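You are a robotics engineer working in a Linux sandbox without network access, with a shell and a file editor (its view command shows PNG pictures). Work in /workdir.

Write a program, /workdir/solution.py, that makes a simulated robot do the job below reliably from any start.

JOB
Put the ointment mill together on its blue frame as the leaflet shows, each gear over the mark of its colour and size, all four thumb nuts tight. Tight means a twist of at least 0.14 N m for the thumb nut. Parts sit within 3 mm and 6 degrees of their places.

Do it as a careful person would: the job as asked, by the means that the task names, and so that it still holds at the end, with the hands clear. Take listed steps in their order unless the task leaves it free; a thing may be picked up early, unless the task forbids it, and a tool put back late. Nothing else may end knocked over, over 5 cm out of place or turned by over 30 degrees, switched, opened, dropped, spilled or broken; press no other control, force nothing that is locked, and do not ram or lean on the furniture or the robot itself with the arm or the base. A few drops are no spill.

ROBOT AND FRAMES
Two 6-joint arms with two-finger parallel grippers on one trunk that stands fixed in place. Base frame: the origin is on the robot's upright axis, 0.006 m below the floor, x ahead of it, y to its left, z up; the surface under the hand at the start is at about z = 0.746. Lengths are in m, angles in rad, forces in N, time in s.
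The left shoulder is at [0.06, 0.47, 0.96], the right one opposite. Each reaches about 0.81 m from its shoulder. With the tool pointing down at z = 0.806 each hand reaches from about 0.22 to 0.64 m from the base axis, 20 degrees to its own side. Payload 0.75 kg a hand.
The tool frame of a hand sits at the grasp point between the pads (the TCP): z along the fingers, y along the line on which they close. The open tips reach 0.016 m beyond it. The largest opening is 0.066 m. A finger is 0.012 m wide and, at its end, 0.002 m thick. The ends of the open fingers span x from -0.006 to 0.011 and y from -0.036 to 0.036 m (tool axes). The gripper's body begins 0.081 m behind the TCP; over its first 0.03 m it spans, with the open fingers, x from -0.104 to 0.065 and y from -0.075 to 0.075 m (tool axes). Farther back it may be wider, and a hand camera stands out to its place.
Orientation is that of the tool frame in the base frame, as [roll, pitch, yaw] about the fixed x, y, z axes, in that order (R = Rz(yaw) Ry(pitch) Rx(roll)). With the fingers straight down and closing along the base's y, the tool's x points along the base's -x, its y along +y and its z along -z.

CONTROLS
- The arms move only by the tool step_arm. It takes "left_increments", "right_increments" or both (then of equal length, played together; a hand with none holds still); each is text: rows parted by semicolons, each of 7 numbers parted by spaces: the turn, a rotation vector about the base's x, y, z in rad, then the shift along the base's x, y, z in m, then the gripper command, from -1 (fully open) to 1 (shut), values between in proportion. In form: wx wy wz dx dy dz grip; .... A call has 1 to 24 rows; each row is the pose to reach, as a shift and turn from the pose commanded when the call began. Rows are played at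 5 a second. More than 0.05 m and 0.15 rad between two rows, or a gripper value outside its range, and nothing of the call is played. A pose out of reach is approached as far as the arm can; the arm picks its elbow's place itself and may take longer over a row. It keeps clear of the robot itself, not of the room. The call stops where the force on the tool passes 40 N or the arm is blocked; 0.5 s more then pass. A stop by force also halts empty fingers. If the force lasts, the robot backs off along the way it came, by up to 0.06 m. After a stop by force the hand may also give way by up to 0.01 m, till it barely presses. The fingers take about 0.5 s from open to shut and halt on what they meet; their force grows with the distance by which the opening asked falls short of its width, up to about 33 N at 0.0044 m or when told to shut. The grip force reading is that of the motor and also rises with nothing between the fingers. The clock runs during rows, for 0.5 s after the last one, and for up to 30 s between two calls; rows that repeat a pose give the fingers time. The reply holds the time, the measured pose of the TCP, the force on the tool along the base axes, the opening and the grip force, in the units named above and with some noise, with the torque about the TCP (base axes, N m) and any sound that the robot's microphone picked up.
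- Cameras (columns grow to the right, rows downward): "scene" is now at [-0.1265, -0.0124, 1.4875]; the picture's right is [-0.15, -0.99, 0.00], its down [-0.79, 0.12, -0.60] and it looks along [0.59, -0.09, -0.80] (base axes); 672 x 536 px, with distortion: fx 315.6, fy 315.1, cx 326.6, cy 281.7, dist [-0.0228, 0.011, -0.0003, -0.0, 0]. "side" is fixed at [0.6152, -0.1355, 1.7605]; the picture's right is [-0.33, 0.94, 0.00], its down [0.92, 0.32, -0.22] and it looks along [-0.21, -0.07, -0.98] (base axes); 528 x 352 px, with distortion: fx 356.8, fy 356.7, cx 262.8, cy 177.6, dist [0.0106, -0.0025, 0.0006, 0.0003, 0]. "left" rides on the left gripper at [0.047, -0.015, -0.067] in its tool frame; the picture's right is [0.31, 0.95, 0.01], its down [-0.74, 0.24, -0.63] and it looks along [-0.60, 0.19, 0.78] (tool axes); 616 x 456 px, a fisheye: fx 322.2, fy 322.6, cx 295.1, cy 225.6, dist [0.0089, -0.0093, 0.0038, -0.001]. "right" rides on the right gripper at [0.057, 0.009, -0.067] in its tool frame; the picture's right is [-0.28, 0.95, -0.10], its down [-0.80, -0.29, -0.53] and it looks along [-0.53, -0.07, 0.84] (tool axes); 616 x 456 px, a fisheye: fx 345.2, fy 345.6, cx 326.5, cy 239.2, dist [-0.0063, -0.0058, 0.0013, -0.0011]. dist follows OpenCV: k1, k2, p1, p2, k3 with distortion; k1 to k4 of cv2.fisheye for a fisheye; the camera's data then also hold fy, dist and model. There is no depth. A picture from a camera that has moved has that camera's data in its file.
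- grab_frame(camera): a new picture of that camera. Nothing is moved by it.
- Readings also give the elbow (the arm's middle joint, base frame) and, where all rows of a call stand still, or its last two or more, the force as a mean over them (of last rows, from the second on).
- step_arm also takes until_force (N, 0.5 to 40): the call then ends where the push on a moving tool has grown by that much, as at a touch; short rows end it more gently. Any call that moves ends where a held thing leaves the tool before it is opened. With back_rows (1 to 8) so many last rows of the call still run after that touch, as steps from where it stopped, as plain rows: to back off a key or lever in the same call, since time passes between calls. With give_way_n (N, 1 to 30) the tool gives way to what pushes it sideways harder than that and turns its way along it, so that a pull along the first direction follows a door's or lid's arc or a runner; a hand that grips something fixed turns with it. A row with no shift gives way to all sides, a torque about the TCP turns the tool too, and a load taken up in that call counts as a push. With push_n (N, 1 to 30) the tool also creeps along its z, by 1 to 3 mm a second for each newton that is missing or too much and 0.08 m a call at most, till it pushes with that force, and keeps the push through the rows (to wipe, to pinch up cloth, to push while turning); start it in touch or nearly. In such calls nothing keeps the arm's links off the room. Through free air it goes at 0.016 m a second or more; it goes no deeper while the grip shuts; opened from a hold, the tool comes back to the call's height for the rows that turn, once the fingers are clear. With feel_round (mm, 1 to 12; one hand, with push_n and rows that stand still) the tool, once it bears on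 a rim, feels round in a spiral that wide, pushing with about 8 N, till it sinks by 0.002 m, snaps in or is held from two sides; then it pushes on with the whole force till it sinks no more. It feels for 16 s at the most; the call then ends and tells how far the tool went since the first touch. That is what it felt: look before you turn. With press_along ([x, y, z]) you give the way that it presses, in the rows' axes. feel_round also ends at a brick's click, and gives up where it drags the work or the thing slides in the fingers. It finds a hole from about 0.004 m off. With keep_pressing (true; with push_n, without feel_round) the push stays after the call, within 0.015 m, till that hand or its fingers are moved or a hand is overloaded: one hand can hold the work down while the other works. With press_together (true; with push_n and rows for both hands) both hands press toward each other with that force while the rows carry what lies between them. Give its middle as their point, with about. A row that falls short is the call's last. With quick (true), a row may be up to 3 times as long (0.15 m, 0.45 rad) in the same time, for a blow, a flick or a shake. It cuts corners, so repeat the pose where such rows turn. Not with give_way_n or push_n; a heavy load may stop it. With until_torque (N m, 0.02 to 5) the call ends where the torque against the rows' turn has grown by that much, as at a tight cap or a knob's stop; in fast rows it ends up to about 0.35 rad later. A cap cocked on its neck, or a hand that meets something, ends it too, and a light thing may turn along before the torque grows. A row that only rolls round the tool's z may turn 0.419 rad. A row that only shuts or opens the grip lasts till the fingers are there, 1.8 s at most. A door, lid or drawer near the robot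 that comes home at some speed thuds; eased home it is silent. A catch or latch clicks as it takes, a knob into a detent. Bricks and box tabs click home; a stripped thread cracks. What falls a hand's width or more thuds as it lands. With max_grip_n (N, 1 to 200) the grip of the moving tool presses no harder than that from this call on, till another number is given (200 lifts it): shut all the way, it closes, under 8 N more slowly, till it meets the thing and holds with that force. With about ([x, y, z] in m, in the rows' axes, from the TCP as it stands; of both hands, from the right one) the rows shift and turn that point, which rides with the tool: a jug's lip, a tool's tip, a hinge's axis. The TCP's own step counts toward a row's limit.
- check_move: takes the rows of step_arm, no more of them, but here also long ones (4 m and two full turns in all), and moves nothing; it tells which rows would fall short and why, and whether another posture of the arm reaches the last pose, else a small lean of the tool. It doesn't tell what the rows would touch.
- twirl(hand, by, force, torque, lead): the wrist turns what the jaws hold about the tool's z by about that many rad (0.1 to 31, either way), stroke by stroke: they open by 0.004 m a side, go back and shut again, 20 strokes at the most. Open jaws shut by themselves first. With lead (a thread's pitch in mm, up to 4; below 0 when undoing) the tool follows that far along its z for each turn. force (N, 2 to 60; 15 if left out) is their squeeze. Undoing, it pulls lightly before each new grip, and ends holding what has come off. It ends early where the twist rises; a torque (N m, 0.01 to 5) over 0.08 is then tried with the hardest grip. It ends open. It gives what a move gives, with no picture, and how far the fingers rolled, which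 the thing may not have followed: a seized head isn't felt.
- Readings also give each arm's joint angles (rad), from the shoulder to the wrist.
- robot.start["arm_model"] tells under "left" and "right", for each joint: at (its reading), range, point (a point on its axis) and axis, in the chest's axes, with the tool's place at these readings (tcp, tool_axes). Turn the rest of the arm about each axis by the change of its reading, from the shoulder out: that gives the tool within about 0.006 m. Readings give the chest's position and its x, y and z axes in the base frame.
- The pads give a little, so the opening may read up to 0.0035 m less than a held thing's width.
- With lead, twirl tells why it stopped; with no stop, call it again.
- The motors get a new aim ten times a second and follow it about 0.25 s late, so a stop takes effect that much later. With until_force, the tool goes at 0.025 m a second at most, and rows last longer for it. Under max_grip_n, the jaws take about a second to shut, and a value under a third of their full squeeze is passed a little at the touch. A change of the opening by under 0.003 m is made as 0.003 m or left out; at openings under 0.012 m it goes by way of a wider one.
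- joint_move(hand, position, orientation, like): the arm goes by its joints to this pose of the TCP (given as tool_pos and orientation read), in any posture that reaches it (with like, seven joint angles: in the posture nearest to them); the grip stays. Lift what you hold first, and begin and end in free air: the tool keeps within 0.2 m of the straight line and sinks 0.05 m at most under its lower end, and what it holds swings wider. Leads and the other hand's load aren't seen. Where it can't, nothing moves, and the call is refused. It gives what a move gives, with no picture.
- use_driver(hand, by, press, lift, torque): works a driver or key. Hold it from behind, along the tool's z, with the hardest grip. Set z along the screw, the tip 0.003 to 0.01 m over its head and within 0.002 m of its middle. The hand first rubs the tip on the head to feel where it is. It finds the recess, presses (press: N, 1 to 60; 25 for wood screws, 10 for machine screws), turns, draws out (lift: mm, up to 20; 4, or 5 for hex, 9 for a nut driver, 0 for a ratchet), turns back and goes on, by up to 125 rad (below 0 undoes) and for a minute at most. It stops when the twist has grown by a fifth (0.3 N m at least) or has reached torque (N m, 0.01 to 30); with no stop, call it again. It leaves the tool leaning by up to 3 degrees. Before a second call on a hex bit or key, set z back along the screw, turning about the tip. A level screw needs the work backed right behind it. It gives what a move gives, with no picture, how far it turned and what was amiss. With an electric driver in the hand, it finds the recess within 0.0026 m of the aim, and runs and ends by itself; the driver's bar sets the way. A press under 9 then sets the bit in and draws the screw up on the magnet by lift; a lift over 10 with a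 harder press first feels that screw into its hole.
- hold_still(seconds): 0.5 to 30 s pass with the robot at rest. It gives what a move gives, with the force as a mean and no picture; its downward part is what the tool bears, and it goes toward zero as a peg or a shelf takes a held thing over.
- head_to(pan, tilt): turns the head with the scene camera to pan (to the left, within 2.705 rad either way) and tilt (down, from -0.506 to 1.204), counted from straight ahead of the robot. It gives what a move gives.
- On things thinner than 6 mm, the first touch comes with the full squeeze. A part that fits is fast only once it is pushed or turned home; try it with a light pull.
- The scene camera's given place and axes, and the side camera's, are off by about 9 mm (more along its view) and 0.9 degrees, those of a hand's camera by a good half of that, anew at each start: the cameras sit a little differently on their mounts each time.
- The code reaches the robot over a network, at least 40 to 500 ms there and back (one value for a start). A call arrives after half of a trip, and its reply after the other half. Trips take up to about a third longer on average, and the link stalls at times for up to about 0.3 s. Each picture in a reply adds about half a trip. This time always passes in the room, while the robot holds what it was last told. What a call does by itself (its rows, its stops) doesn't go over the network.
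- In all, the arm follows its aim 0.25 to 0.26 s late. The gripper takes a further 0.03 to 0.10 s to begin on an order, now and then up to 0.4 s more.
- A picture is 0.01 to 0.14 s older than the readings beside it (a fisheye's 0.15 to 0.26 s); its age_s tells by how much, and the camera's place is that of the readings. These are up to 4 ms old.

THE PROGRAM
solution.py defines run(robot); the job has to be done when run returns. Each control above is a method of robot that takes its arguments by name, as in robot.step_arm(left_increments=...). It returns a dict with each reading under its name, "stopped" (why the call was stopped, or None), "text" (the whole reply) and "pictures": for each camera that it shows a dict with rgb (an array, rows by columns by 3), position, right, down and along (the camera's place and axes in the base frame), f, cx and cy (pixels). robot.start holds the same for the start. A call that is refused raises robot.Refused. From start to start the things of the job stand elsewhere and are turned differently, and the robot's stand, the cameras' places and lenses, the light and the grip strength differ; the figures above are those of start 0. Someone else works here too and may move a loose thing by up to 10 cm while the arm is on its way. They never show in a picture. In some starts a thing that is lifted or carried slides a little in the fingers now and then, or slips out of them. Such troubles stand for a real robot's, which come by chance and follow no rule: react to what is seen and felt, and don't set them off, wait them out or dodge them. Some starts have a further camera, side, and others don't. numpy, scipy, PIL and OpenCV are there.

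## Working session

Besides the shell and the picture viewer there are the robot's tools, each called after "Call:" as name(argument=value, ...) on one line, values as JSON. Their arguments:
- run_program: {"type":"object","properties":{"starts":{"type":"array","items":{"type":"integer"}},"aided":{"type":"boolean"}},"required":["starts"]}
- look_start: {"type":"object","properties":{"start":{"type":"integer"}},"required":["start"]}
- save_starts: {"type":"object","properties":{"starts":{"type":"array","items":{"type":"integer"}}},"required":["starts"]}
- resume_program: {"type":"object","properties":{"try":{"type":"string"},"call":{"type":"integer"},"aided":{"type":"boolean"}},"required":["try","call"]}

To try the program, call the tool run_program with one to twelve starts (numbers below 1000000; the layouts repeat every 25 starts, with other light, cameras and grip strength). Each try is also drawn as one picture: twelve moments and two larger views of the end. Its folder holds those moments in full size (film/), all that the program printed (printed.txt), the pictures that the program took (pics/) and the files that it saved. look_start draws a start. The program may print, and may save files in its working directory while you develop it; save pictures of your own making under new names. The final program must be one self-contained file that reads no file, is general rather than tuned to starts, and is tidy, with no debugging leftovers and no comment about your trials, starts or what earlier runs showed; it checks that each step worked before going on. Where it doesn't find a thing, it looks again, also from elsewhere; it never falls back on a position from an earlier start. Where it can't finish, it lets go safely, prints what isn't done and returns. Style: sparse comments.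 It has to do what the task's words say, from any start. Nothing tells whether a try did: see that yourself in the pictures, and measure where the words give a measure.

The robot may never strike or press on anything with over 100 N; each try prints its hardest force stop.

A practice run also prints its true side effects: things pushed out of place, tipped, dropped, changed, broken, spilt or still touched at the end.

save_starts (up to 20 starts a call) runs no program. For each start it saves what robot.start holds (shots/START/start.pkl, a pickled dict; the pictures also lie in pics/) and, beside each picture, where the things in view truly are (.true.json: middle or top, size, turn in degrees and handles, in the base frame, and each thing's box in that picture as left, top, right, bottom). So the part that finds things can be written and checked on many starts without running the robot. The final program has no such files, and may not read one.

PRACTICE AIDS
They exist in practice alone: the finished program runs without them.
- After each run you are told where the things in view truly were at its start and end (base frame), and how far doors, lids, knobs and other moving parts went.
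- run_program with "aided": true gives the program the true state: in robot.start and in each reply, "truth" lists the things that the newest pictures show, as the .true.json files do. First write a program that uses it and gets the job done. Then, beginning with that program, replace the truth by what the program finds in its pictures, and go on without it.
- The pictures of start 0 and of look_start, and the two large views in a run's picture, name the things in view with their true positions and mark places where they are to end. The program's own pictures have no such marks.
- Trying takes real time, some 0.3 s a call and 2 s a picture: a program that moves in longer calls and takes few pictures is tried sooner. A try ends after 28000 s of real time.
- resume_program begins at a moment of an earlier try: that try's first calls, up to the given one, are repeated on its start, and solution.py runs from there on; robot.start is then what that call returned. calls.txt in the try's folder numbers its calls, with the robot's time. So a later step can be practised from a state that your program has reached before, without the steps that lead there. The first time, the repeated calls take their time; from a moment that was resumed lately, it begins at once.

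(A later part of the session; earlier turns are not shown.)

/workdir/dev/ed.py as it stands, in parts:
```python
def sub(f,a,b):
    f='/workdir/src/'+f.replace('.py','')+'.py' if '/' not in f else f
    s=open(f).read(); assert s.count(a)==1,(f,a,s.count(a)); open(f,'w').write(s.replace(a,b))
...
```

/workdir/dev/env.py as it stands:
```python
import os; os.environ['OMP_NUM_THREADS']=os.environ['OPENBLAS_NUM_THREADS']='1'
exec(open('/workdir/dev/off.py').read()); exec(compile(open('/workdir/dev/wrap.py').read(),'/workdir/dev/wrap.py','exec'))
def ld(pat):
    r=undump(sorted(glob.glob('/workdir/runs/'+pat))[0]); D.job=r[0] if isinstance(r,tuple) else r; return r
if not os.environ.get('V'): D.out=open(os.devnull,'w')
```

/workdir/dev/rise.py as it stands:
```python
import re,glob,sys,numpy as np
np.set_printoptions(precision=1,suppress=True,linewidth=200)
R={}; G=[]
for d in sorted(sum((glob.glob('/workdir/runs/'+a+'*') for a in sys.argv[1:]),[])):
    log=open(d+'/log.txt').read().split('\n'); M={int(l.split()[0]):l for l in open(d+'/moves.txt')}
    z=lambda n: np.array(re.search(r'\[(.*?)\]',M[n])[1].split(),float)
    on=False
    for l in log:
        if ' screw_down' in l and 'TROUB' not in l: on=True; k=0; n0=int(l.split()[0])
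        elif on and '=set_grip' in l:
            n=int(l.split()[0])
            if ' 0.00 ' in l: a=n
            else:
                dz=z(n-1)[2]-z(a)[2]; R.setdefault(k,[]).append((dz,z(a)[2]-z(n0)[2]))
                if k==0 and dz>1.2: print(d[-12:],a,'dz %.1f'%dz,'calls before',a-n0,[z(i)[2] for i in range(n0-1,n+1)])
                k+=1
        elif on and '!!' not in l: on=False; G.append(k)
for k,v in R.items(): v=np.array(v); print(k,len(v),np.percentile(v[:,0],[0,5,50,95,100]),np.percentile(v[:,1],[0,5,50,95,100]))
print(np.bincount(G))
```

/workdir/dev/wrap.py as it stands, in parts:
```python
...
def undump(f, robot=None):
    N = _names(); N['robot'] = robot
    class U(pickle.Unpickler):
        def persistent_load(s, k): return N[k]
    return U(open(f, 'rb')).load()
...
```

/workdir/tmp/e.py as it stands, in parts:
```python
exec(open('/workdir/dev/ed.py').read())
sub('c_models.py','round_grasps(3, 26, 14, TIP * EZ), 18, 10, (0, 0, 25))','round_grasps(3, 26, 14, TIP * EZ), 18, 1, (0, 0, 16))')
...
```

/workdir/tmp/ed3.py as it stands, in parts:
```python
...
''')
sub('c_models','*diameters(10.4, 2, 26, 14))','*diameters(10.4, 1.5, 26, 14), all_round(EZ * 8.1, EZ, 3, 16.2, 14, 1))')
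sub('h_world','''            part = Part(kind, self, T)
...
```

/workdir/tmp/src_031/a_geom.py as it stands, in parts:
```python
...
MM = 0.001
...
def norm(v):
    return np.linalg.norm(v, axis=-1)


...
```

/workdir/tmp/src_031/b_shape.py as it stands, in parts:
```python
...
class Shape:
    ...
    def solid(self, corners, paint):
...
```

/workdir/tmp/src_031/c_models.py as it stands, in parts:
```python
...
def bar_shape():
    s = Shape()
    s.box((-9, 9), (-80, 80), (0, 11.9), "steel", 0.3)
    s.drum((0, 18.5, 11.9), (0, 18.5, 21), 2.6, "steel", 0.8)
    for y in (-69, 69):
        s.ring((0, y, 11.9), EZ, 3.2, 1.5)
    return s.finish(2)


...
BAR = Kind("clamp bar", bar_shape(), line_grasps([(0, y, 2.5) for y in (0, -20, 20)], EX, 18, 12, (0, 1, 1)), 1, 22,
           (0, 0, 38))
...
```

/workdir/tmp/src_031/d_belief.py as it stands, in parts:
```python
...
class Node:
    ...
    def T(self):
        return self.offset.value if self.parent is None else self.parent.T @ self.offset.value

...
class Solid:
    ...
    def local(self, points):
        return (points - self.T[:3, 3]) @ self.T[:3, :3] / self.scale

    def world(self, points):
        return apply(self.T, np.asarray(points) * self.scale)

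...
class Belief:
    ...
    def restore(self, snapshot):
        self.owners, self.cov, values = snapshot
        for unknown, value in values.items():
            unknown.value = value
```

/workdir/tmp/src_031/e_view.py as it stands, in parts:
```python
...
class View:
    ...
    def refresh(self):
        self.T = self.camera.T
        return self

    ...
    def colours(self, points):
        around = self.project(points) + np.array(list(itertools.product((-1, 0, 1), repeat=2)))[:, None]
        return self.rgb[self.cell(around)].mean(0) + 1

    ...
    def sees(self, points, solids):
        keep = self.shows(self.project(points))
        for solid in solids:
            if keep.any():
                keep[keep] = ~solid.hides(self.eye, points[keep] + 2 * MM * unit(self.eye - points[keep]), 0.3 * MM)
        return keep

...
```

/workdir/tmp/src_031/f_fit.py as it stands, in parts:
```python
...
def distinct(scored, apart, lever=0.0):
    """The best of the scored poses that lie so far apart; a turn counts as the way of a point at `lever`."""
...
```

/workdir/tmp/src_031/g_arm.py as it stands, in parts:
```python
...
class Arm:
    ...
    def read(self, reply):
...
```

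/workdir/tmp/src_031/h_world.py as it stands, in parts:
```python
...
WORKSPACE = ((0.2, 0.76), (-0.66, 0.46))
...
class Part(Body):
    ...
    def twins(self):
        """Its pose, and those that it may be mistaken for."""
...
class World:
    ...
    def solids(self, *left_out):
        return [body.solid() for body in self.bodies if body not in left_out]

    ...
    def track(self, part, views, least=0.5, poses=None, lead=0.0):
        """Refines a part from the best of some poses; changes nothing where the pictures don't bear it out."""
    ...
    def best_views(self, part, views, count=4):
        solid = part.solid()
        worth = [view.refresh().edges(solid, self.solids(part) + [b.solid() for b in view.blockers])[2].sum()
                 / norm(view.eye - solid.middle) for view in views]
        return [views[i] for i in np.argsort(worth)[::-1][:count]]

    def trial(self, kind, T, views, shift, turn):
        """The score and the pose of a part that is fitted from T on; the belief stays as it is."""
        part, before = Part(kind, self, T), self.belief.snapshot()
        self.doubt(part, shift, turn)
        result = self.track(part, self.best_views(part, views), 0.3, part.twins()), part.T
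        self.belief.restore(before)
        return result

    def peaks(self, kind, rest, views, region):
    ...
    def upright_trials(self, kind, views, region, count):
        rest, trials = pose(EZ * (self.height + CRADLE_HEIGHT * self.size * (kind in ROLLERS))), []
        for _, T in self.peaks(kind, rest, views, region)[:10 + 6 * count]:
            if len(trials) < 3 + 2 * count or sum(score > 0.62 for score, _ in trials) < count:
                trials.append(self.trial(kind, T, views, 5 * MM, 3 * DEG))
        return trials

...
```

```bash
cd /workdir && cat dev/surv.py; cat dev/survstat.py; cat dev/wrap.py | head -90
```

```text
# offline: redo the survey's search and print true / false scores.  surv.py RUN...
exec(open('/workdir/dev/env.py').read())
for run_ in sys.argv[1:]:
    try: job,a,k=ld(run_+'/st/00[56]?_find.pkl')
    except Exception as e: print(run_,'ERR',e); continue
    w=job.world; w.__dict__.setdefault('last_seen',{}); w.__dict__.setdefault('slots',[]); views=a[1]; w.parts=[]; t=time.time(); out={}
    ut=w.upright_trials
    def f(kind,*a):
        r=ut(kind,*a); out[kind.name]=[(s,T) for s,T in r]; return r
    w.upright_trials=f
    for kd in KIT: w.find(kd,views,count=job.missing(kd))
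    pickle.dump((out,[(p.name,p.T) for p in w.parts]),open('/workdir/tmp/surv_%s.pkl'%run_,'wb'))
    print(run_,len(w.parts),'cpu',round(time.time()-t),flush=True)
import pickle,glob,numpy as np,collections
T=collections.defaultdict(list);F=collections.defaultdict(list);R=collections.defaultdict(list)
for f in sorted(glob.glob('/workdir/tmp/surv_*.pkl')):
    out,parts=pickle.load(open(f,'rb')); n=f.split('start')[1][:-4]
    for k,tr in out.items():
        P=[p for name,p in parts if name==k and not (k=='clamp bar' and p[0,3]>0.71)]
        for p in P:
            near=[(s,i) for i,(s,t) in enumerate(tr) if np.linalg.norm(t[:2,3]-p[:2,3])<0.004]
            T[k].append((max(near)[0],n)); R[k].append(min(i for s,i in near))
        far=[(s,n,int(t[0,3]*1e3),int(t[1,3]*1e3),int(1e3*min([9]+[np.linalg.norm(t[:2,3]-p[:2,3]) for p in P]))) for s,t in tr if all(np.linalg.norm(t[:2,3]-p[:2,3])>0.03 for p in P)]
        if far: F[k].append(max(far))
for k in T:
    print(k,'\n  true',' '.join('%.2f(%s)'%x for x in sorted(T[k])[:8]),'median %.2f'%np.median([x[0] for x in T[k]]),'ranks',sorted(R[k])[-6:]); print('  false',' '.join('%.2f(%s:%d,%d d%d)'%x for x in sorted(F[k])[::-1][:7]))

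# ======== development wrapper: logging, overlays, checkpoints
import pickle, time, os, re, io, traceback, functools
np.set_printoptions(precision=1, suppress=True, linewidth=220)
_G = globals()
class D:
    n = 0; t = 0.0; depth = 0; truth = {}; job = None; out = None; pending = []; live = False; shares = []
def _names():
    N = {k: v for k, v in _G.items() if isinstance(v, (Shape, Kind)) or (isinstance(v, type) and v.__module__ == Shape.__module__)}
    N.update({k + '.shape': v.shape for k, v in list(N.items()) if isinstance(v, Kind)}); N.update({'F%d' % k: v for k, v in FINGERS.items()})
    return N
def dump(obj, f):
    ids = {id(v): k for k, v in _names().items()}
    class P(pickle.Pickler):
        def persistent_id(s, o): return 'robot' if isinstance(o, Proxy) else ids.get(id(o))
    with open(f, 'wb') as h: P(h).dump(obj)
def undump(f, robot=None):
    N = _names(); N['robot'] = robot
    class U(pickle.Unpickler):
        def persistent_load(s, k): return N[k]
    return U(open(f, 'rb')).load()
_vi = View.__init__
def _vinit(s, picture, camera, blockers=()):
    _vi(s, picture, camera, blockers); s.meta = {k: v for k, v in picture.items() if k != 'rgb'}
    if D.live: D.pending.append(s)
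def _vset(s, d):
    _vi(s, dict(d['meta'], rgb=cv2.imread(d['meta']['file'])[:, :, ::-1]), Node(None, d['T'])); s.__dict__.update(d)
def _vcopy(s):
    v = object.__new__(View); v.__dict__.update(s.__dict__); return v
View.__init__ = _vinit; View.__setstate__ = _vset; View.__copy__ = _vcopy
View.__getstate__ = lambda s: {k: getattr(s, k) for k in ('meta', 'camera', 'blockers', 'T')}
def L(*a):
    line_ = '%4d %5.0f ' % (D.n, D.t) + ' ' * D.depth + ' '.join(('%.2f' % x if isinstance(x, float) else str(x)) for x in a)
    if D.out: D.out.write(line_ + '\n'); D.out.flush()
    else: print(line_)
class Proxy:
    def __init__(s, r): s.r = r; s.start = r.start; s.Refused = r.Refused
    def __getattr__(s, name):
        def f(**kw):
            D.n += 1; rep = getattr(s.r, name)(**kw); D.t = rep.get('time_s', D.t)
            extra = ' | '.join(l for l in rep.get('text', '').split('\n') if l and not re.match(r'(left|right|chest|head|time_s|stops so far)[_ :]', l))[:300]
            if extra and name != 'grab_frame': L('!!', name, extra)
            if name == 'grab_frame':
                p = rep['pictures'][kw['camera']]; p['file'] = os.path.abspath('raw/%04d_%s.png' % (D.n, kw['camera']))
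                cv2.imwrite(p['file'], np.ascontiguousarray(p['rgb'][:, :, ::-1])); D.truth = rep.get('truth', []); pickle.dump(D.truth, open(p['file'][:-4] + '.truth', 'wb'))
            else:
                D.calls.write('%d %s %s\n' % (D.n, name, ' '.join('%s %s F%s tz%.2f q6 %.2f o%.1f/%.0f' % (h[0], np.array(rep[h + '_tool_pos']) * 1e3, np.array(rep[h + '_wrist_force']), rep[h + '_ft_torque'][2], rep[h + '_joint angles'][6], rep[h + '_opening'] * 1e3, rep[h + '_finger_force']) for h in HANDS if h + '_increments' in kw or kw.get('hand') == h) + ' '.join(' d%s' % (np.array(v.split(';')[-1].split(), float) * 1e3) for k, v in kw.items() if 'incr' in k))); D.calls.flush()
            return rep
        return f
def draw(v, bodies, sc=1.5):
    v.refresh(); al = list(bodies) + v.blockers
    im = cv2.resize(v.rgb[:, :, ::-1], None, fx=sc, fy=sc, interpolation=cv2.INTER_CUBIC); im = (255 * (im / 255.) ** 0.75).astype(np.uint8)
    for b in list(bodies) + v.blockers[:2]:
        col = (0, 255, 0) if any(a.load is b for a in D.job.arms) else (255, 0, 255)
        for p in v.project(v.edges(b.solid(), [o.solid() for o in al if o is not b])[0]):
            cv2.circle(im, tuple(np.rint(((p + .5) * sc - .5) * 8).astype(int).tolist()), 6, col, -1, cv2.LINE_AA, 3)
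    return im[::-1, ::-1].copy() if v.fisheye else im
def flush():
    for v in D.pending:
        if D.job.world.frame: cv2.imwrite(v.meta['file'].replace('raw/', 'ov/').replace('.png', '.jpg'), draw(v, D.job.world.bodies))
    D.pending = []
def told(x):
    if isinstance(x, Carry): return '<%s c%.1f lean%.0f drop%.0f>' % (x.arm.name, x.cost, np.arccos(np.clip(-x.grasp.R[2, 2], -1, 1)) / DEG, x.drop * 1e3)
    if isinstance(x, (Arm, Body, Kind)): return x.name
    if isinstance(x, np.ndarray) and x.shape == (4, 4): return '%s@%.0f' % (x[:3, 3] * 1e3, yaw_of(x) / DEG)
    if isinstance(x, (float, np.floating)): return '%.4f' % x
    if isinstance(x, (bool, np.bool_, int, str, Exception)) or x is None: return str(x)
    if isinstance(x, (list, tuple)) and len(x) < 5: return '(' + ','.join(told(y) for y in x) + ')'
    return '.'
def trace(cls, name, enter=True, after=None, save=False, ov=False):
    if not hasattr(cls, name): return
    f = getattr(cls, name)
    @functools.wraps(f)
    def g(s, *a, **k):
        if enter: L(name, *[told(x) for x in a])
        if save and D.live: dump((D.job, a, k), 'st/%04d_%s.pkl' % (D.n, name))
        ctx = after(s, *a, **k) if after else None
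        if ctx: next(ctx)
        D.depth += 1; t = time.process_time()
        try: r = f(s, *a, **k)
        except Trouble as e:
            if not hasattr(e, 'told'): L('TROUBLE', name, e); e.told = 1
            raise
        finally:
            D.depth -= 1
            if ov and D.live: flush()
        if ctx: L('=' + name, *ctx.send(r))
        if time.process_time() - t > 6 and cls in (Planner, World): L('slow', name, time.process_time() - t)
        return r
    setattr(cls, name, g)
```

```bash
cd /workdir && for d in runs/02[5-9]_* runs/03*; do grep -H "=find clamp bar" $d/log.txt | awk '$2>110' | cut -c1-100; done | head -50
```

```text
runs/026_start1/log.txt: 769  1137    =find clamp bar vs truth [-5.7 -3.9  1.3] yaw -83/-83 tilt 0/0
runs/026_start17/log.txt:1299  3338    =find clamp bar vs truth [-1.7 -0.7  0.6] yaw -99/-99 tilt 0/
runs/026_start24/log.txt: 669  1113    =find clamp bar vs truth [ 1.6 -1.4  0.9] yaw -78/-77 tilt 0/
runs/027_start206/log.txt: 610   969    =find clamp bar [ 575.5 -330.1  740.6]@-76
runs/027_start207/log.txt: 610  1025    =find clamp bar [ 564.2 -254.7  749.1]@-92
runs/030_start228/log.txt: 704  1067    =find clamp bar [ 486.7 -273.2  737.2]@-102
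runs/031_start238/log.txt: 498   852    =find clamp bar
runs/031_start238/log.txt: 516   920    =find clamp bar
runs/031_start238/log.txt: 526   970   =find clamp bar
runs/031_start238/log.txt: 544  1038   =find clamp bar
runs/031_start238/log.txt: 605  1167   =find clamp bar
runs/031_start238/log.txt: 623  1234   =find clamp bar
runs/031_start238/log.txt: 633  1284   =find clamp bar [ 541.3 -296.8  743. ]@-90
runs/031_start240/log.txt: 118   269   =find clamp bar
runs/031_start240/log.txt: 128   293   =find clamp bar [ 586.1 -290.2  741.5]@-89 [ 557.2 -241.2  74
runs/031_start240/log.txt: 610   928    =find clamp bar [ 509.  -291.2  741.5]@-89
```

```bash
cd /workdir && cat > dev/holes.py <<'EOF'
exec(open('/workdir/dev/env.py').read())
def dark(w,T,views):
    part=Part(BAR,w,T); solid=part.solid(); out=[]
    for v in w.best_views(part,views):
        for y in (-69,69):
            P=solid.world(np.array([(0,y,11.9),(0,y-7,11.9),(0,y+7,11.9),(6,y,11.9),(-6,y,11.9)])*MM)
            if v.sees(P,w.solids(part)+[b.solid() for b in v.blockers]).all() and solid.local(v.eye)[2]>0.05:
                c=v.colours(P).mean(1); out.append(c[0]/c[1:].min())
    return out
for pat in sys.argv[1:]:
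    try: job,a,k=ld(pat)
    except Exception as e: print(pat,'ERR',e); continue
    w=job.world; w.__dict__.setdefault('last_seen',{}); w.__dict__.setdefault('slots',[]); views=a[1]
    if len(a)<3:
        e,_=None,None
        j2=undump(sorted(glob.glob('/workdir/runs/'+pat.split('/')[0]+'/ck_*bring_rollers*'))[0]); j2=j2[0] if isinstance(j2,tuple) else j2
        w.parts=[Part(p.kind,w,p.T) for p in j2.world.parts if p.kind is not BAR]; region=WORKSPACE; count=2
        true=[p.T for p in j2.world.parts if p.kind is BAR and p.T[0,3]<0.71]
    else: region=a[2]; count=1; true=[]
    tr=distinct(w.upright_trials(BAR,views,region,count),4*MM)
    print(pat.split('/')[0],' | '.join('%s%.2f h%.2f/%d'%('*' if any(norm(T[:2,3]-t[:2,3])<0.006 for t in true) else '',s,np.median(dark(w,T,views) or [1]),len(dark(w,T,views))) for s,T in tr[:5]),flush=True)
EOF
(python3 dev/holes.py 031_start238/st/{0498,0516,0526,0544,0605,0623,0633}_find.pkl 031_start240/st/{0118,0128,0610}_find.pkl 030_start228/st/0704_find.pkl $(for r in runs/031_*; do echo ${r#runs/}'/st/00[56]?_find.pkl'; done) > tmp/h1.txt 2>&1 &) ; timeout 560 python3 dev/holes.py $(for r in runs/027_* runs/030_*; do echo ${r#runs/}'/st/00[56]?_find.pkl'; done); cat tmp/h1.txt
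```

```text
027_start203 *0.79 h0.52/7 | *0.77 h0.33/7 | 0.76 h1.20/7 | 0.50 h1.03/7 | 0.45 h1.04/7
027_start204 *0.83 h0.37/7 | *0.79 h0.37/7 | 0.56 h0.92/6 | 0.54 h1.01/5 | 0.51 h1.01/8
031_start238 0.64 h0.28/5 | 0.43 h0.99/4 | 0.42 h0.91/5 | 0.37 h1.01/6 | 0.00 h0.95/6
031_start238 0.63 h0.44/7 | 0.39 h0.99/8 | 0.37 h1.01/8 | 0.35 h1.04/7 | 0.00 h0.91/8
031_start238 0.63 h0.32/5 | 0.41 h0.86/5 | 0.38 h1.07/5 | 0.36 h1.01/6 | 0.00 h0.95/6
031_start238 0.63 h0.33/7 | 0.39 h1.01/8 | 0.38 h1.02/8 | 0.34 h1.07/7 | 0.30 h1.00/8
031_start238 0.65 h0.39/5 | 0.43 h0.95/5 | 0.39 h1.05/5 | 0.39 h1.01/6 | 0.00 h0.97/6Traceback (most recent call last):
  File "/workdir/dev/holes.py", line 16, in <module>
    j2=undump(sorted(glob.glob('/workdir/runs/'+pat.split('/')[0]+'/ck_*bring_rollers*'))[0]); j2=j2[0] if isinstance(j2,tuple) else j2
              ~~~~~~~~~~~~~~~~~~~~~~~~~~~~~~~~~~~~~~~~~~~~~~~~~~~~~~~~~~~~~~~~~~~~~~~~~~~^^^
IndexError: list index out of range
```

```bash
cd /workdir && sed -i "s#'/ck_\*bring_rollers\*'#'/ck_*'#" dev/holes.py; timeout 570 python3 dev/holes.py $(for r in runs/027_start20[5-9] runs/027_start210 runs/028_* runs/030_*; do echo ${r#runs/}'/st/00[56]?_find.pkl'; done); cat tmp/h1.txt
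```

```text
027_start205 *0.81 h0.63/6 | *0.70 h0.52/7 | 0.56 h1.09/8 | 0.50 h1.05/6 | 0.46 h1.02/7
027_start206 *0.80 h0.34/7 | *0.78 h1.25/8 | 0.78 h0.39/8 | 0.61 h1.03/8 | 0.50 h1.00/6
027_start207 *0.83 h0.46/7 | *0.73 h0.43/7 | 0.51 h1.02/8 | 0.44 h1.02/6 | 0.44 h1.00/7
027_start208 *0.79 h0.51/7 | *0.79 h1.45/8 | 0.60 h0.80/3 | 0.56 h1.06/6 | 0.54 h1.06/7
027_start209 *0.79 h0.49/7 | *0.75 h0.53/8 | 0.52 h1.06/8 | 0.52 h1.05/8 | 0.51 h1.02/7
027_start210 *0.84 h0.32/8 | *0.78 h0.38/8 | 0.60 h1.03/8 | 0.55 h0.80/7 | 0.48 h1.09/8
028_start211 *0.73 h0.63/7 | *0.71 h1.86/8 | *0.71 h0.66/8 | 0.54 h1.07/7 | 0.46 h1.04/7
028_start212 *0.72 h0.47/8 | *0.71 h0.67/8 | 0.48 h1.02/7 | 0.45 h0.93/6 | 0.44 h0.98/7
028_start213 *0.71 h0.55/8 | *0.70 h0.43/7 | 0.53 h1.04/7 | 0.49 h1.08/5 | 0.32 h1.03/7
028_start214 *0.75 h0.34/6 | *0.75 h0.20/7 | 0.49 h0.77/6 | 0.48 h1.04/7 | 0.45 h1.02/7
028_start215 *0.77 h0.26/6 | *0.73 h0.38/6 | 0.49 h1.02/6 | 0.48 h1.00/7 | 0.45 h0.87/6
028_start216 *0.80 h2.03/5 | *0.78 h0.40/7 | *0.76 h0.50/5 | 0.60 h1.04/4 | 0.00 h1.03/7
028_start217 *0.74 h0.49/7 | *0.74 h0.49/7 | 0.55 h1.02/6 | 0.47 h1.01/7 | 0.47 h1.02/6
028_start229 *0.84 h2.31/6 | 0.78 h0.31/6 | 0.78 h2.65/7 | *0.70 h0.40/8 | 0.53 h1.03/8
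030_start224 *0.79 h0.47/8 | *0.75 h0.72/8 | 0.74 h1.11/7 | 0.54 h1.23/6 | 0.50 h1.04/7
030_start226 *0.74 h1.11/6 | 0.74 h0.76/8 | *0.70 h0.60/7 | 0.52 h1.11/8 | 0.51 h1.06/7
030_start227 *0.75 h0.57/7 | *0.74 h0.32/6 | 0.55 h0.97/3 | 0.50 h1.02/6 | 0.41 h1.01/6
030_start228 *0.75 h0.50/8 | *0.69 h1.24/8 | 0.69 h0.58/8 | 0.68 h1.57/8 | 0.44 h1.02/8
030_start230 *0.82 h0.35/7 | *0.74 h0.22/5 | 0.59 h1.02/7 | 0.52 h1.07/7 | 0.49 h1.03/7
030_start231 *0.78 h1.76/8 | 0.78 h1.36/8 | 0.78 h0.39/8 | *0.75 h0.28/6 | 0.52 h1.03/6
030_start232 *0.78 h0.56/7 | *0.71 h0.49/6 | 0.45 h1.01/6 | 0.40 h1.13/8 | 0.40 h1.08/7
030_start233 *0.79 h0.36/5 | *0.76 h0.42/4 | *0.73 h1.44/3 | 0.59 h1.01/3 | 0.53 h0.92/4
031_start238 0.64 h0.28/5 | 0.43 h0.99/4 | 0.42 h0.91/5 | 0.37 h1.01/6 | 0.00 h0.95/6
031_start238 0.63 h0.44/7 | 0.39 h0.99/8 | 0.37 h1.01/8 | 0.35 h1.04/7 | 0.00 h0.91/8
031_start238 0.63 h0.32/5 | 0.41 h0.86/5 | 0.38 h1.07/5 | 0.36 h1.01/6 | 0.00 h0.95/6
031_start238 0.63 h0.33/7 | 0.39 h1.01/8 | 0.38 h1.02/8 | 0.34 h1.07/7 | 0.30 h1.00/8
031_start238 0.65 h0.39/5 | 0.43 h0.95/5 | 0.39 h1.05/5 | 0.39 h1.01/6 | 0.00 h0.97/6
031_start238 0.64 h0.34/7 | 0.39 h0.97/8 | 0.38 h1.07/8 | 0.37 h1.07/7 | 0.00 h0.96/8
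031_start238 0.69 h0.38/5 | 0.46 h0.84/5 | 0.42 h1.02/5 | 0.41 h1.02/6 | 0.33 h0.84/5
031_start240 0.51 h1.30/6 | 0.46 h1.06/4 | 0.44 h1.09/4 | 0.38 h1.09/5 | 0.32 h1.02/5
031_start240 0.73 h0.37/5 | 0.68 h0.33/5 | 0.48 h0.62/3 | 0.47 h0.95/4 | 0.43 h1.02/5
031_start240 0.66 h0.36/5 | 0.38 h1.02/5 | 0.38 h1.06/5 | 0.33 h1.00/5 | 0.00 h1.19/6
030_start228 0.73 h0.38/6 | 0.47 h0.86/5 | 0.45 h1.05/5 | 0.42 h1.02/6
031_start234 *0.81 h0.41/8 | *0.78 h0.39/7 | 0.49 h1.06/8 | 0.48 h1.07/8 | 0.44 h1.05/7
031_start235 *0.69 h0.50/7 | *0.68 h1.77/7 | 0.68 h0.47/6 | 0.43 h0.81/7 | 0.43 h1.01/8
031_start236 *0.79 h0.32/7 | *0.79 h2.00/8 | *0.79 h0.27/8 | 0.61 h1.02/8 | 0.49 h1.38/6
031_start237 *0.73 h0.47/8 | *0.67 h0.40/8 | 0.47 h1.02/7 | 0.46 h0.87/7 | 0.44 h1.01/6
031_start238 *0.72 h0.61/8 | *0.71 h0.64/7 | 0.52 h1.03/7 | 0.50 h0.96/4 | 0.45 h1.01/7
Traceback (most recent call last):
  File "/workdir/dev/holes.py", line 16, in <module>
    j2=undump(sorted(glob.glob('/workdir/runs/'+pat.split('/')[0]+'/ck_*'))[0]); j2=j2[0] if isinstance(j2,tuple) else j2
              ^^^^^^^^^^^^^^^^^^^^^^^^^^^^^^^^^^^^^^^^^^^^^^^^^^^^^^^^^^^^^^^^^^^^^^^^^^^^^^
IndexError: list index out of range
```

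```bash
cd /workdir && cat dev/ed.py | head -30; python3 - <<'EOF'
exec(open('dev/ed.py').read())
sub('h_world','''        result = self.track(part, self.best_views(part, views), 0.3, part.twins()), part.T
        self.belief.restore(before)
        return result
''','''        views = self.best_views(part, views)
        score = self.track(part, views, 0.3, part.twins())
        result = score + (0.1 * self.hole_contrast(part, views) if kind is BAR else 0), part.T
        self.belief.restore(before)
        return result

    def hole_contrast(self, bar, views):
        """How clearly the holes of a clamp bar are darker than its top, from 0 to 1."""
        solid, ratios = bar.solid(), [1.0]
        for view, y in itertools.product(views, BAR_HOLES):
            points = solid.world(np.array([(0, y, 12), (0, y - 7, 12), (0, y + 7, 12), (-6, y, 12), (6, y, 12)]) * MM)
            hiding = self.solids(bar) + [blocker.solid() for blocker in view.refresh().blockers]
            if solid.local(view.eye)[2] > 0.05 and view.sees(points, hiding).all():
                hole, *top = view.colours(points).mean(1)
                ratios.append(hole / min(top))
        return np.clip((0.9 - np.median(ratios)) / 0.3, 0, 1)
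''')
sub('c_models','for y in (-69, 69):\n        s.ring','for y in BAR_HOLES:\n        s.ring')
EOF
sed -n 1,12p src/c_models.py
```

```text
def sub(f,a,b):
    f='/workdir/src/'+f.replace('.py','')+'.py' if '/' not in f else f
    s=open(f).read(); assert s.count(a)==1,(f,a,s.count(a)); open(f,'w').write(s.replace(a,b))
def redef(f,name,new):
    """replace a function or method by name"""
    import ast
    f='/workdir/src/'+f.replace('.py','')+'.py' if '/' not in f else f; s=open(f).read(); N=[n for n in ast.walk(ast.parse(s)) if isinstance(n,ast.FunctionDef) and n.name==name]; assert len(N)==1,(f,name,len(N))
    n=N[0]; L=s.split('\n'); a=min([n.lineno]+[d.lineno for d in n.decorator_list])-1
    L[a:n.end_lineno+(not new)]=new.strip('\n').split('\n') if new else []; open(f,'w').write('\n'.join(L))
# ---------------------------------------------------------------- the kit (mm; x right, y to the rear, z up)

def frame_shape():
    s = Shape(4.0)
    s.box((-102, 102), (-119, 119), (0, 12), "blue", 1.2)
    s.box((-53.5, 53.5), (89, 108.7), (12, 57.7), "blue", 0.9)
    teeth = ((-47, -17.6), (5.6, 19.4), (42.6, 56.4), (79.6, 108.7))
    for side in (-1, 1):
        xs = (53.5 * side, 70.2 * side)
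        s.box(xs, (-47, 108.7), (12, 70), "blue", 0.9)
        for i, (a, b) in enumerate(teeth):
            s.prism(xs, [(a, 70), (b, 70), (a, 86), (b, 86), (a + 2 * (i > 0), 88.1), (b - 2 * (i < 3), 88.1)],
```

```bash
cd /workdir && python3 - <<'EOF'
exec(open('dev/ed.py').read())
sub('c_models','z up)\n\ndef frame_shape','z up)\n\nBAR_HOLES = (-69, 69)\n\n\ndef frame_shape')
s=open('dev/holes.py').read()
s=s.replace("j2=undump(sorted(glob.glob('/workdir/runs/'+pat.split('/')[0]+'/ck_*'))[0])","j2=undump(sorted(glob.glob('/workdir/runs/'+pat.split('/')[0]+'/ck_*') or glob.glob('/workdir/runs/'+pat.split('/')[0]+'/st/*best_carry*'))[0])")
open('dev/holes.py','w').write(s)
EOF
ls runs/031_start239 | head -5; (timeout 500 python3 dev/holes.py 031_start238/st/{0498,0516}_find.pkl 031_start240/st/{0118,0128,0610}_find.pkl > tmp/h1.txt 2>&1 &); timeout 570 python3 dev/holes.py $(for r in runs/031_start2{39,40,41} runs/027_start208; do echo ${r#runs/}'/st/00[56]?_find.pkl'; done); cat tmp/h1.txt; awk '$1>=55 && $1<=130' runs/031_start240/log.txt | grep -E "=find|search" | cut -c1-170
```

```text
calls.txt
ck_0142_bring_frame.pkl
ck_0197_complete0.pkl
ck_0245_complete1.pkl
ck_0294_complete2.pkl
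031_start239 *0.87 h3.67/6 | 0.87 h0.24/6 | *0.84 h0.37/8 | 0.51 h1.03/8 | 0.31 h1.02/7
031_start240 *0.75 h0.46/8 | *0.74 h0.54/7 | 0.74 h1.54/7 | 0.43 h1.02/8 | 0.41 h0.92/6
031_start241 *0.85 h0.37/8 | *0.82 h0.50/7 | 0.82 h1.89/7 | 0.65 h0.73/4 | 0.53 h1.02/8
027_start208 *0.89 h0.51/7 | *0.89 h1.45/8 | 0.62 h0.80/3 | 0.56 h1.06/6 | 0.54 h1.06/7
031_start238 0.74 h0.28/5 | 0.43 h0.99/4 | 0.42 h0.91/5 | 0.37 h1.01/6 | 0.00 h0.95/6
031_start238 0.73 h0.44/7 | 0.39 h0.99/8 | 0.37 h1.01/8 | 0.35 h1.04/7 | 0.00 h0.91/8
031_start240 0.51 h1.30/6 | 0.46 h1.06/4 | 0.44 h1.09/4 | 0.38 h1.09/5 | 0.32 h1.02/5
031_start240 0.83 h0.37/5 | 0.78 h0.33/5 | 0.51 h0.62/3 | 0.47 h0.95/4 | 0.43 h1.02/5
031_start240 0.76 h0.36/5 | 0.38 h1.02/5 | 0.38 h1.06/5 | 0.33 h1.00/5 | 0.00 h1.19/6
  58    97  =find guard [ 531.2 -374.2  741.5]@-71 [ 630.5 -430.6  741.5]@84
  58    97  =find drive roller [614.6 138.5 777. ]@-83
  58    97  =find feed roller [495.1 121.2 777. ]@-82
  58    97  =find outlet roller [555.  130.  777.2]@-82
  58    97  =find chute [ 288.2 -124.4  741.5]@-31
  58    97  =find thumb nut [259.7  51.9 741.5]@-0 [425.9 154.2 741.5]@0 [274.7  96.6 741.5]@-0 [326.5 226.5 741.5]@0
  58    97  =find hopper [ 379.5 -341.3  741.5]@140
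  58    97  =find pot [358.1  89.2 741.5]@-0
  58    97  =find clamp bar
  58    97  search_table guard
  58    97  search_table drive roller
  58    97  search_table feed roller
  58    97  search_table outlet roller
  58    97  search_table chute
  58    97  search_table thumb nut
  58    97  search_table hopper
  58    97  search_table pot
  58    97  search_table clamp bar
  68   145   =find clamp bar
  78   170   =find clamp bar
  88   192   =find clamp bar
  97   214   =find clamp bar
 107   242   =find clamp bar
 118   269   =find clamp bar
 128   293   =find clamp bar [ 586.1 -290.2  741.5]@-89 [ 557.2 -241.2  741.5]@-91
 128   293  search_table drive roller
 128   293  search_table feed roller
 128   293  search_table outlet roller
```

```bash
cd /workdir && python3 - <<'EOF'
exec(open('dev/ed.py').read())
sub('h_world','np.clip((0.9 - np.median(ratios)) / 0.3, 0, 1)','np.clip((0.8 - np.median(ratios)) / 0.25, 0, 1)')
EOF
sed 's/if k==0 and dz>1.2/if dz>1.0/; s/print(d\[-12:\],a,/print(d[-12:],k,a,/; s/\[z(i)\[2\] for i in range(n0-1,n+1)\]/np.array([z(i)[2] for i in range(n0-1,n+12)])/' dev/rise.py > tmp/rise2.py; python3 tmp/rise2.py 031 | head -20; sed -n '/^class Arm/,$p' src/g_arm.py
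```

```text
031_start236 1 827 dz 2.1 calls before 8 [881.8 881.7 877.1 876.8 876.8 876.3 875.2 874.4 877.1 877.4 879.5 879.4 880.4 880.5 880.5 880.  879.9 879.9 880.2 879.4 879.8 879.6 880.5]
class Arm:
    """One arm: its readings, its estimated errors and its moves."""

    def __init__(self, rig, name):
        self.rig, self.name = rig, name
        self.side = 1 if name == "left" else -1
        self.shoulder = np.array([0.06, 0.47 * self.side, 0.96])
        self.parking = pose((0.33, 0.45 * self.side, 1.06), DOWN)
        self.errors = Numbers(np.zeros(len(Posture.SPREAD)))
        self.hand, self.q = Node(None, np.eye(4)), np.zeros(6)
        self.grip, self.width, self.load, self.endwise = WIDEST, 0.0, None, False
        self.other, self.view = None, None
        self.read(rig.robot.start)
        self.aim, self.adrift, self.bias, self.taken_up = self.q, True, np.zeros(6), np.zeros(6)
        self.mount = Offset(inv(self.hand.T) @ camera_pose(rig.picture(name, rig.robot.start)))
        rig.belief.start(self.errors, Posture.SPREAD)
        rig.belief.start(self.mount, [4 * MM] * 3 + [0.4 * DEG] * 3)

    def read(self, reply):
        def value(key):
            return np.array(reply[f"{self.name}_{key}"], float)

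        R = Rotation.from_euler("xyz", value("orientation")).as_matrix()
        q = joints_for(self.shoulder, pose(value("tool_pos"), R))
        self.opening, self.angles = float(value("opening")), value("joint angles")
        self.force, self.twist = value("wrist_force"), value("ft_torque")[2]
        q = flipped(q) if self.angles[5] < 0 else q
        if norm(q - self.q) > 1e-4:
            keep, self.q = np.exp(-2 * norm(q - self.q)), q
            self.hand.parent = Posture(self, q)
            slack = self.hand.parent.slack() * (2 if self.load else 1)
            self.hand.offset = self.rig.belief.pass_on(self.hand.offset, keep, slack)

    def bodies(self):
        """The fingers, the palm and the forearm as they stand now."""
        hand = Node(self.hand.parent, self.hand.offset)
        return [*(Body("finger", FINGERS[side], hand, pose(EY * side * self.opening / 2)) for side in (-1, 1)),
                Body("palm", PALM, hand, np.eye(4)), Body("forearm", LINK, None, links(self.shoulder, self.q)[3])]

    def footing(self):
        errors = self.errors.value
        return shifted(turned(np.eye(4), np.r_[errors[13:], 0], self.shoulder), errors[10:13])

    def pose_at(self, q):
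        return Posture(self, q).T @ self.hand.offset.value

    @property
    def aimed(self):
        return self.pose_at(self.aim)

    def solve(self, T, bend=LOWEST[2]):
        errors = self.errors.value[:10]
        true = joints_for(self.shoulder, inv(self.footing()) @ T @ inv(self.hand.offset.value), bend + errors[2])
        return wrap(true - Posture.bending(true - Posture.bending(true) @ errors) @ errors)

    def give(self, T):
        """How far a newton moves the hand up or down at this pose."""
        return norm(T[:2, 3] - self.shoulder[:2]) ** 2 / STIFFNESS

    def sag(self, T):
        """How far the rising hand trails its aim."""
        return (DRAG + (self.load.kind.weight if self.load else 0)) * self.give(T) + 2 * MM

    @staticmethod
    def room(q):
        """How far the joints are from their limits."""
        return min((q - LOWEST).min(), (HIGHEST - q).min())

    def rows(self, postures):
        """The text for step_arm that leads through these joint postures."""
        start, turn, rows = links(self.shoulder, self.aim)[-1], np.zeros(3), []
        for q in postures:
            step = gap(links(self.shoulder, q)[-1], start)
            turn = min(step[3:], step[3:] - 2 * np.pi * unit(step[3:]), key=lambda vector: norm(vector - turn))
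            rows.append(" ".join(f"{x:.5f}" for x in np.r_[turn, step[:3], 1 - 2 * self.grip / WIDEST]))
        return ";".join(rows)

    def moved(self, postures, stopped):
        """Each joint trails its aim by a bias, and by as much of its play as the move has taken up."""
        for q in postures:
            self.aim, self.taken_up = q, np.clip(self.taken_up + q - self.aim, -PLAY, PLAY)
        if stopped:
            self.aim, self.adrift = self.q, True
        else:
            self.bias = self.aim - self.q - self.taken_up

    def follow(self, waypoints, pace=0.04):
        """Goes through the postures at `pace` metres a row; false where the move was stopped."""
        postures, shares = [self.aim], np.linspace(0, 1, 13)
        for q in np.clip(waypoints, LOWEST - 0.02, HIGHEST + 0.02):
            way = postures[-1] + shares[:, None] * (q - postures[-1])
            poses = [links(self.shoulder, between)[-1] for between in way]
            steps = np.array([gap(B, A) for A, B in zip(poses, poses[1:])])
            # A nearly straight elbow has to go slowly, or its friction reads as a blow.
            elbow = abs(np.diff(way[:, 1:3], axis=0)).sum(1) / (4 * pace * np.maximum(way[1:, 2], 0.55) ** 3)
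            rows = np.max([norm(steps[:, :3]) / pace, norm(steps[:, 3:]) / 0.135, elbow + 1e-9], 0).cumsum()
            chosen = np.interp(np.linspace(0, rows[-1], int(rows[-1]) + 2)[1:], np.r_[0, rows], shares)
            postures += [way[0] + share * (q - way[0]) for share in chosen]
        return all(self.rig.play({self: postures[i:i + 24]}) for i in range(1, len(postures), 24))

    def roll(self, angle):
        """Turns the last joint alone, to this angle."""
        angles = np.linspace(self.aim[5], angle, int(abs(angle - self.aim[5]) / 0.405) + 2)[1:]
        if not self.rig.play({self: [np.r_[self.aim[:5], a] for a in angles]}):
            raise Trouble(f"the {self.name} hand was stopped while it turned")

    def anchor(self):
        """At first, and after a stop, the commanded pose is known only roughly; a move by the joints sets it anew."""
        T, before = links(self.shoulder, self.aim)[-1], self.q
        with contextlib.suppress(Trouble):
            self.rig.call("joint_move", hand=self.name, position=T[:3, 3].tolist(), like=self.angles.tolist(),
                          orientation=Rotation.from_matrix(T[:3, :3]).as_euler("xyz").tolist())
            self.adrift, self.taken_up = False, np.clip(self.taken_up + 3 * (self.q - before), -PLAY, PLAY)
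            self.moved([], False)

    def way(self, shift, turn=(0, 0, 0), about=None, pace=0.012):
        """Postures that move the aim along a straight line."""
        start = self.aimed
        end = shifted(turned(start, turn, start[:3, 3] if about is None else about), shift)
        return [self.solve(T) for T in line(start, end, pace)]

    def way_out(self, T):
        """The steepest way up from around a standing part; from a toppled one, the way along the fingers."""
        return -T[:3, 2] if self.endwise else unit(EZ - T[2, 1] * T[:3, 1])

    def glide(self, shift, pace=0.01):
        return self.follow(self.way(shift, pace=pace))

    def rise(self, shift):
        """A straight move upward, aimed ahead by as much as the rising joints trail."""
        trail = RISING + RISING_LOADED * (self.load.kind.weight if self.load else 0)
        return self.follow([self.solve(T) + trail for T in line(self.hand.T, shifted(self.hand.T, shift), 0.009)], 0.012)

    def steer(self, step, about):
        """A small move. Each joint that turns adds scatter, so only those turn that are worth it."""
        slopes = CARE[:, None] * np.linalg.solve(twist_matrix(pose(about)), self.hand.parent.joint_twists())
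        wanted = slopes @ wrap(self.solve(shifted(turned(self.hand.T, step[3:], about), step[:3])) - self.q)
        changes = np.linalg.pinv(slopes * JOINT_SETS[:, None]) @ wanted * JOINT_SETS
        costs = norm(changes @ slopes.T - wanted) ** 2 + JOINT_SETS @ (0.55 * SCATTER * norm(slopes.T)) ** 2
        change = changes[np.argmin(costs + 1e-4 * norm(changes) ** 2)]
        goal, bias, taken_up = self.q + change, self.bias, np.sign(change) * PLAY
        free = self.follow([self.q + bias + 0.7 * taken_up, goal + bias + taken_up], 0.02)
        if free:
            self.bias, self.taken_up = bias + 0.4 * (goal - self.q), taken_up
        return free

    def settle(self, rider, target, within, tries=7):
        """Steers a pose that rides on the hand to the target."""
        bias = self.bias
        for _ in range(tries):
            error = gap(target, rider.T)
            if (norm(error[:2]) < within and abs(error[2]) < within + 0.9 * MM
                    and norm(error[3:5]) < within / 0.06 + 0.012 and abs(error[5]) < within / 0.06):
                return True
            if not self.steer(error, rider.T[:3, 3]) or abs(self.bias - bias)[[0, 1, 2, 4]].max() > 0.04:
                self.bias = bias
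                raise Trouble(f"the {self.name} hand can't get to its place")
        return False

    def ease(self):
        """In free air the aim can lie no farther from the readings than friction allows."""
        step = gap(self.aimed, self.hand.T)
        if norm(step[:2]) > 0.02 or not -0.01 < step[2] < self.sag(self.hand.T) + 0.016 or norm(step[3:]) > 0.09:
            self.aim, self.adrift = self.solve(shifted(self.hand.T, EZ * 6 * MM)), True
            self.anchor()
            return False
        return True

    def relax(self):
        self.steer(np.zeros(6), self.hand.T[:3, 3])

        self.grip = opening
        self.rig.play({self: [self.aim] * 2})

    @property
    def holding(self):
        return self.grip == 0 and max(self.width - 8 * MM, 0.25 * self.width) < self.opening < self.width + 5 * MM


class Rig:
    """The robot's controls and cameras."""

    def __init__(self, robot, belief):
        self.robot, self.belief, self.head, self.still = robot, belief, None, True
        self.arms, self.stand = [Arm(self, name) for name in HANDS], Body("stand", STAND, None, np.eye(4))
        self.arms[0].other, self.arms[1].other = self.arms[::-1]

    def call(self, control, **arguments):
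        try:
            reply = getattr(self.robot, control)(**arguments)
        except self.robot.Refused as refusal:
            raise Trouble(f"{control} was refused: {refusal}") from refusal
        self.still = control == "hold_still"
        for arm in self.arms:
            arm.read(reply)
        return reply

    def play(self, moves):
        """One call of step_arm through some postures for each arm; false where it was stopped."""
        stopped = self.call("step_arm", **{f"{arm.name}_increments": arm.rows(way) for arm, way in moves.items()})["stopped"]
        for arm, way in moves.items():
            arm.moved(way, stopped)
        return not stopped

    def picture(self, camera, reply=None):
        if reply is None or camera not in reply["pictures"]:
            if not self.still:
                self.call("hold_still", seconds=0.5)
            reply = self.robot.grab_frame(camera=camera)
        return reply["pictures"][camera]

    def look(self, arm):
        picture = self.picture(arm.name)
        fingers = arm.bodies()[:2]
        arm.view = View(picture, Node(fingers[0].parent, arm.mount), fingers + arm.other.bodies() + [self.stand])
        return arm.view

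    def turn_head(self, pan, tilt):
        self.call("head_to", pan=pan, tilt=tilt)
        self.head = None

    def overview(self):
        picture = self.picture("scene")
        self.head = self.head or Node(None, camera_pose(picture))
        return View(picture, self.head, [body for arm in self.arms for body in arm.bodies()] + [self.stand])

Traceback (most recent call last):
  File "/workdir/tmp/rise2.py", line 15, in <module>
    if dz>1.0: print(d[-12:],k,a,'dz %.1f'%dz,'calls before',a-n0,np.array([z(i)[2] for i in range(n0-1,n+12)]))
                                                                            ~^^^
  File "/workdir/tmp/rise2.py", line 6, in <lambda>
    z=lambda n: np.array(re.search(r'\[(.*?)\]',M[n])[1].split(),float)
                         ~~~~~~~~~~~~~~~~~~~~~~~~~~~~^^^
TypeError: 'NoneType' object is not subscriptable
```

```bash
cd /workdir && grep -n "np.median(ratios)" src/h_world.py; sed -i 's/range(n0-1,n+12)\]/range(n0-1,n+12) if i in M and "[" in M[i]]/' tmp/rise2.py; python3 tmp/rise2.py 031 | head -12
```

```text
166:        return np.clip((0.8 - np.median(ratios)) / 0.25, 0, 1)
031_start236 1 827 dz 2.1 calls before 8 [881.8 881.7 877.1 876.8 876.8 876.3 875.2 874.4 877.1 877.4 879.5 879.4 880.4 880.5 880.5 880.  879.9 879.9 880.2 879.4 879.8 879.6 880.5]
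031_start236 5 843 dz 1.2 calls before 24 [881.8 881.7 877.1 876.8 876.8 876.3 875.2 874.4 877.1 877.4 879.5 879.4 880.4 880.5 880.5 880.  879.9 879.9 880.2 879.4 879.8 879.6 880.5 880.4 880.  879.6 879.8 880.1 880.4 880.6 880.7 880.9 880.9
 881.1 881.1 881.  881.  881.  880.9 880.8 880.6 879.8 879.8 879.5 879.5 879.5 879.7 879.9 880.3 916.1]
031_start236 1 942 dz 4.1 calls before 8 [881.8 881.6 874.5 874.7 874.7 875.2 875.2 872.5 875.8 875.9 880.  880.  879.2 880.  880.1 880.9 881.8 882.2 882.8 883.6 883.6 881.6 881.8]
031_start236 4 955 dz 1.9 calls before 21 [881.8 881.6 874.5 874.7 874.7 875.2 875.2 872.5 875.8 875.9 880.  880.  879.2 880.  880.1 880.9 881.8 882.2 882.8 883.6 883.6 881.6 881.8 883.9 883.7 883.8 883.7 883.7 882.9 881.  881.  880.8 881.3
 881.6 881.7 881.7 881.8 882.  882.2 882.3]
031_start236 1 1202 dz 1.6 calls before 8 [882.4 882.4 877.  876.9 876.9 877.4 876.7 875.2 877.8 877.8 879.4 879.3 880.  880.  880.1 880.2 878.9 878.9 879.4 879.8 879.4 879.4 880.2]
0 32 [-1.3 -1.  -0.7  0.1  0.5] [-6.9 -5.2 -0.3  0.8  2.5]
1 32 [-0.9 -0.9 -0.5  1.8  4.1] [-5.7 -4.4 -1.5 -0.6 -0.4]
2 32 [-0.9 -0.8 -0.5  0.1  0.8] [-5.4 -3.9 -1.8 -0.9  0.1]
3 32 [-1.  -0.9 -0.4  0.5  0.8] [-6.5 -4.4 -2.4 -0.7  1.2]
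4 32 [-1.1 -0.7 -0.4  0.8  1.9] [-5.8 -4.6 -2.6 -0.3  0.4]
```

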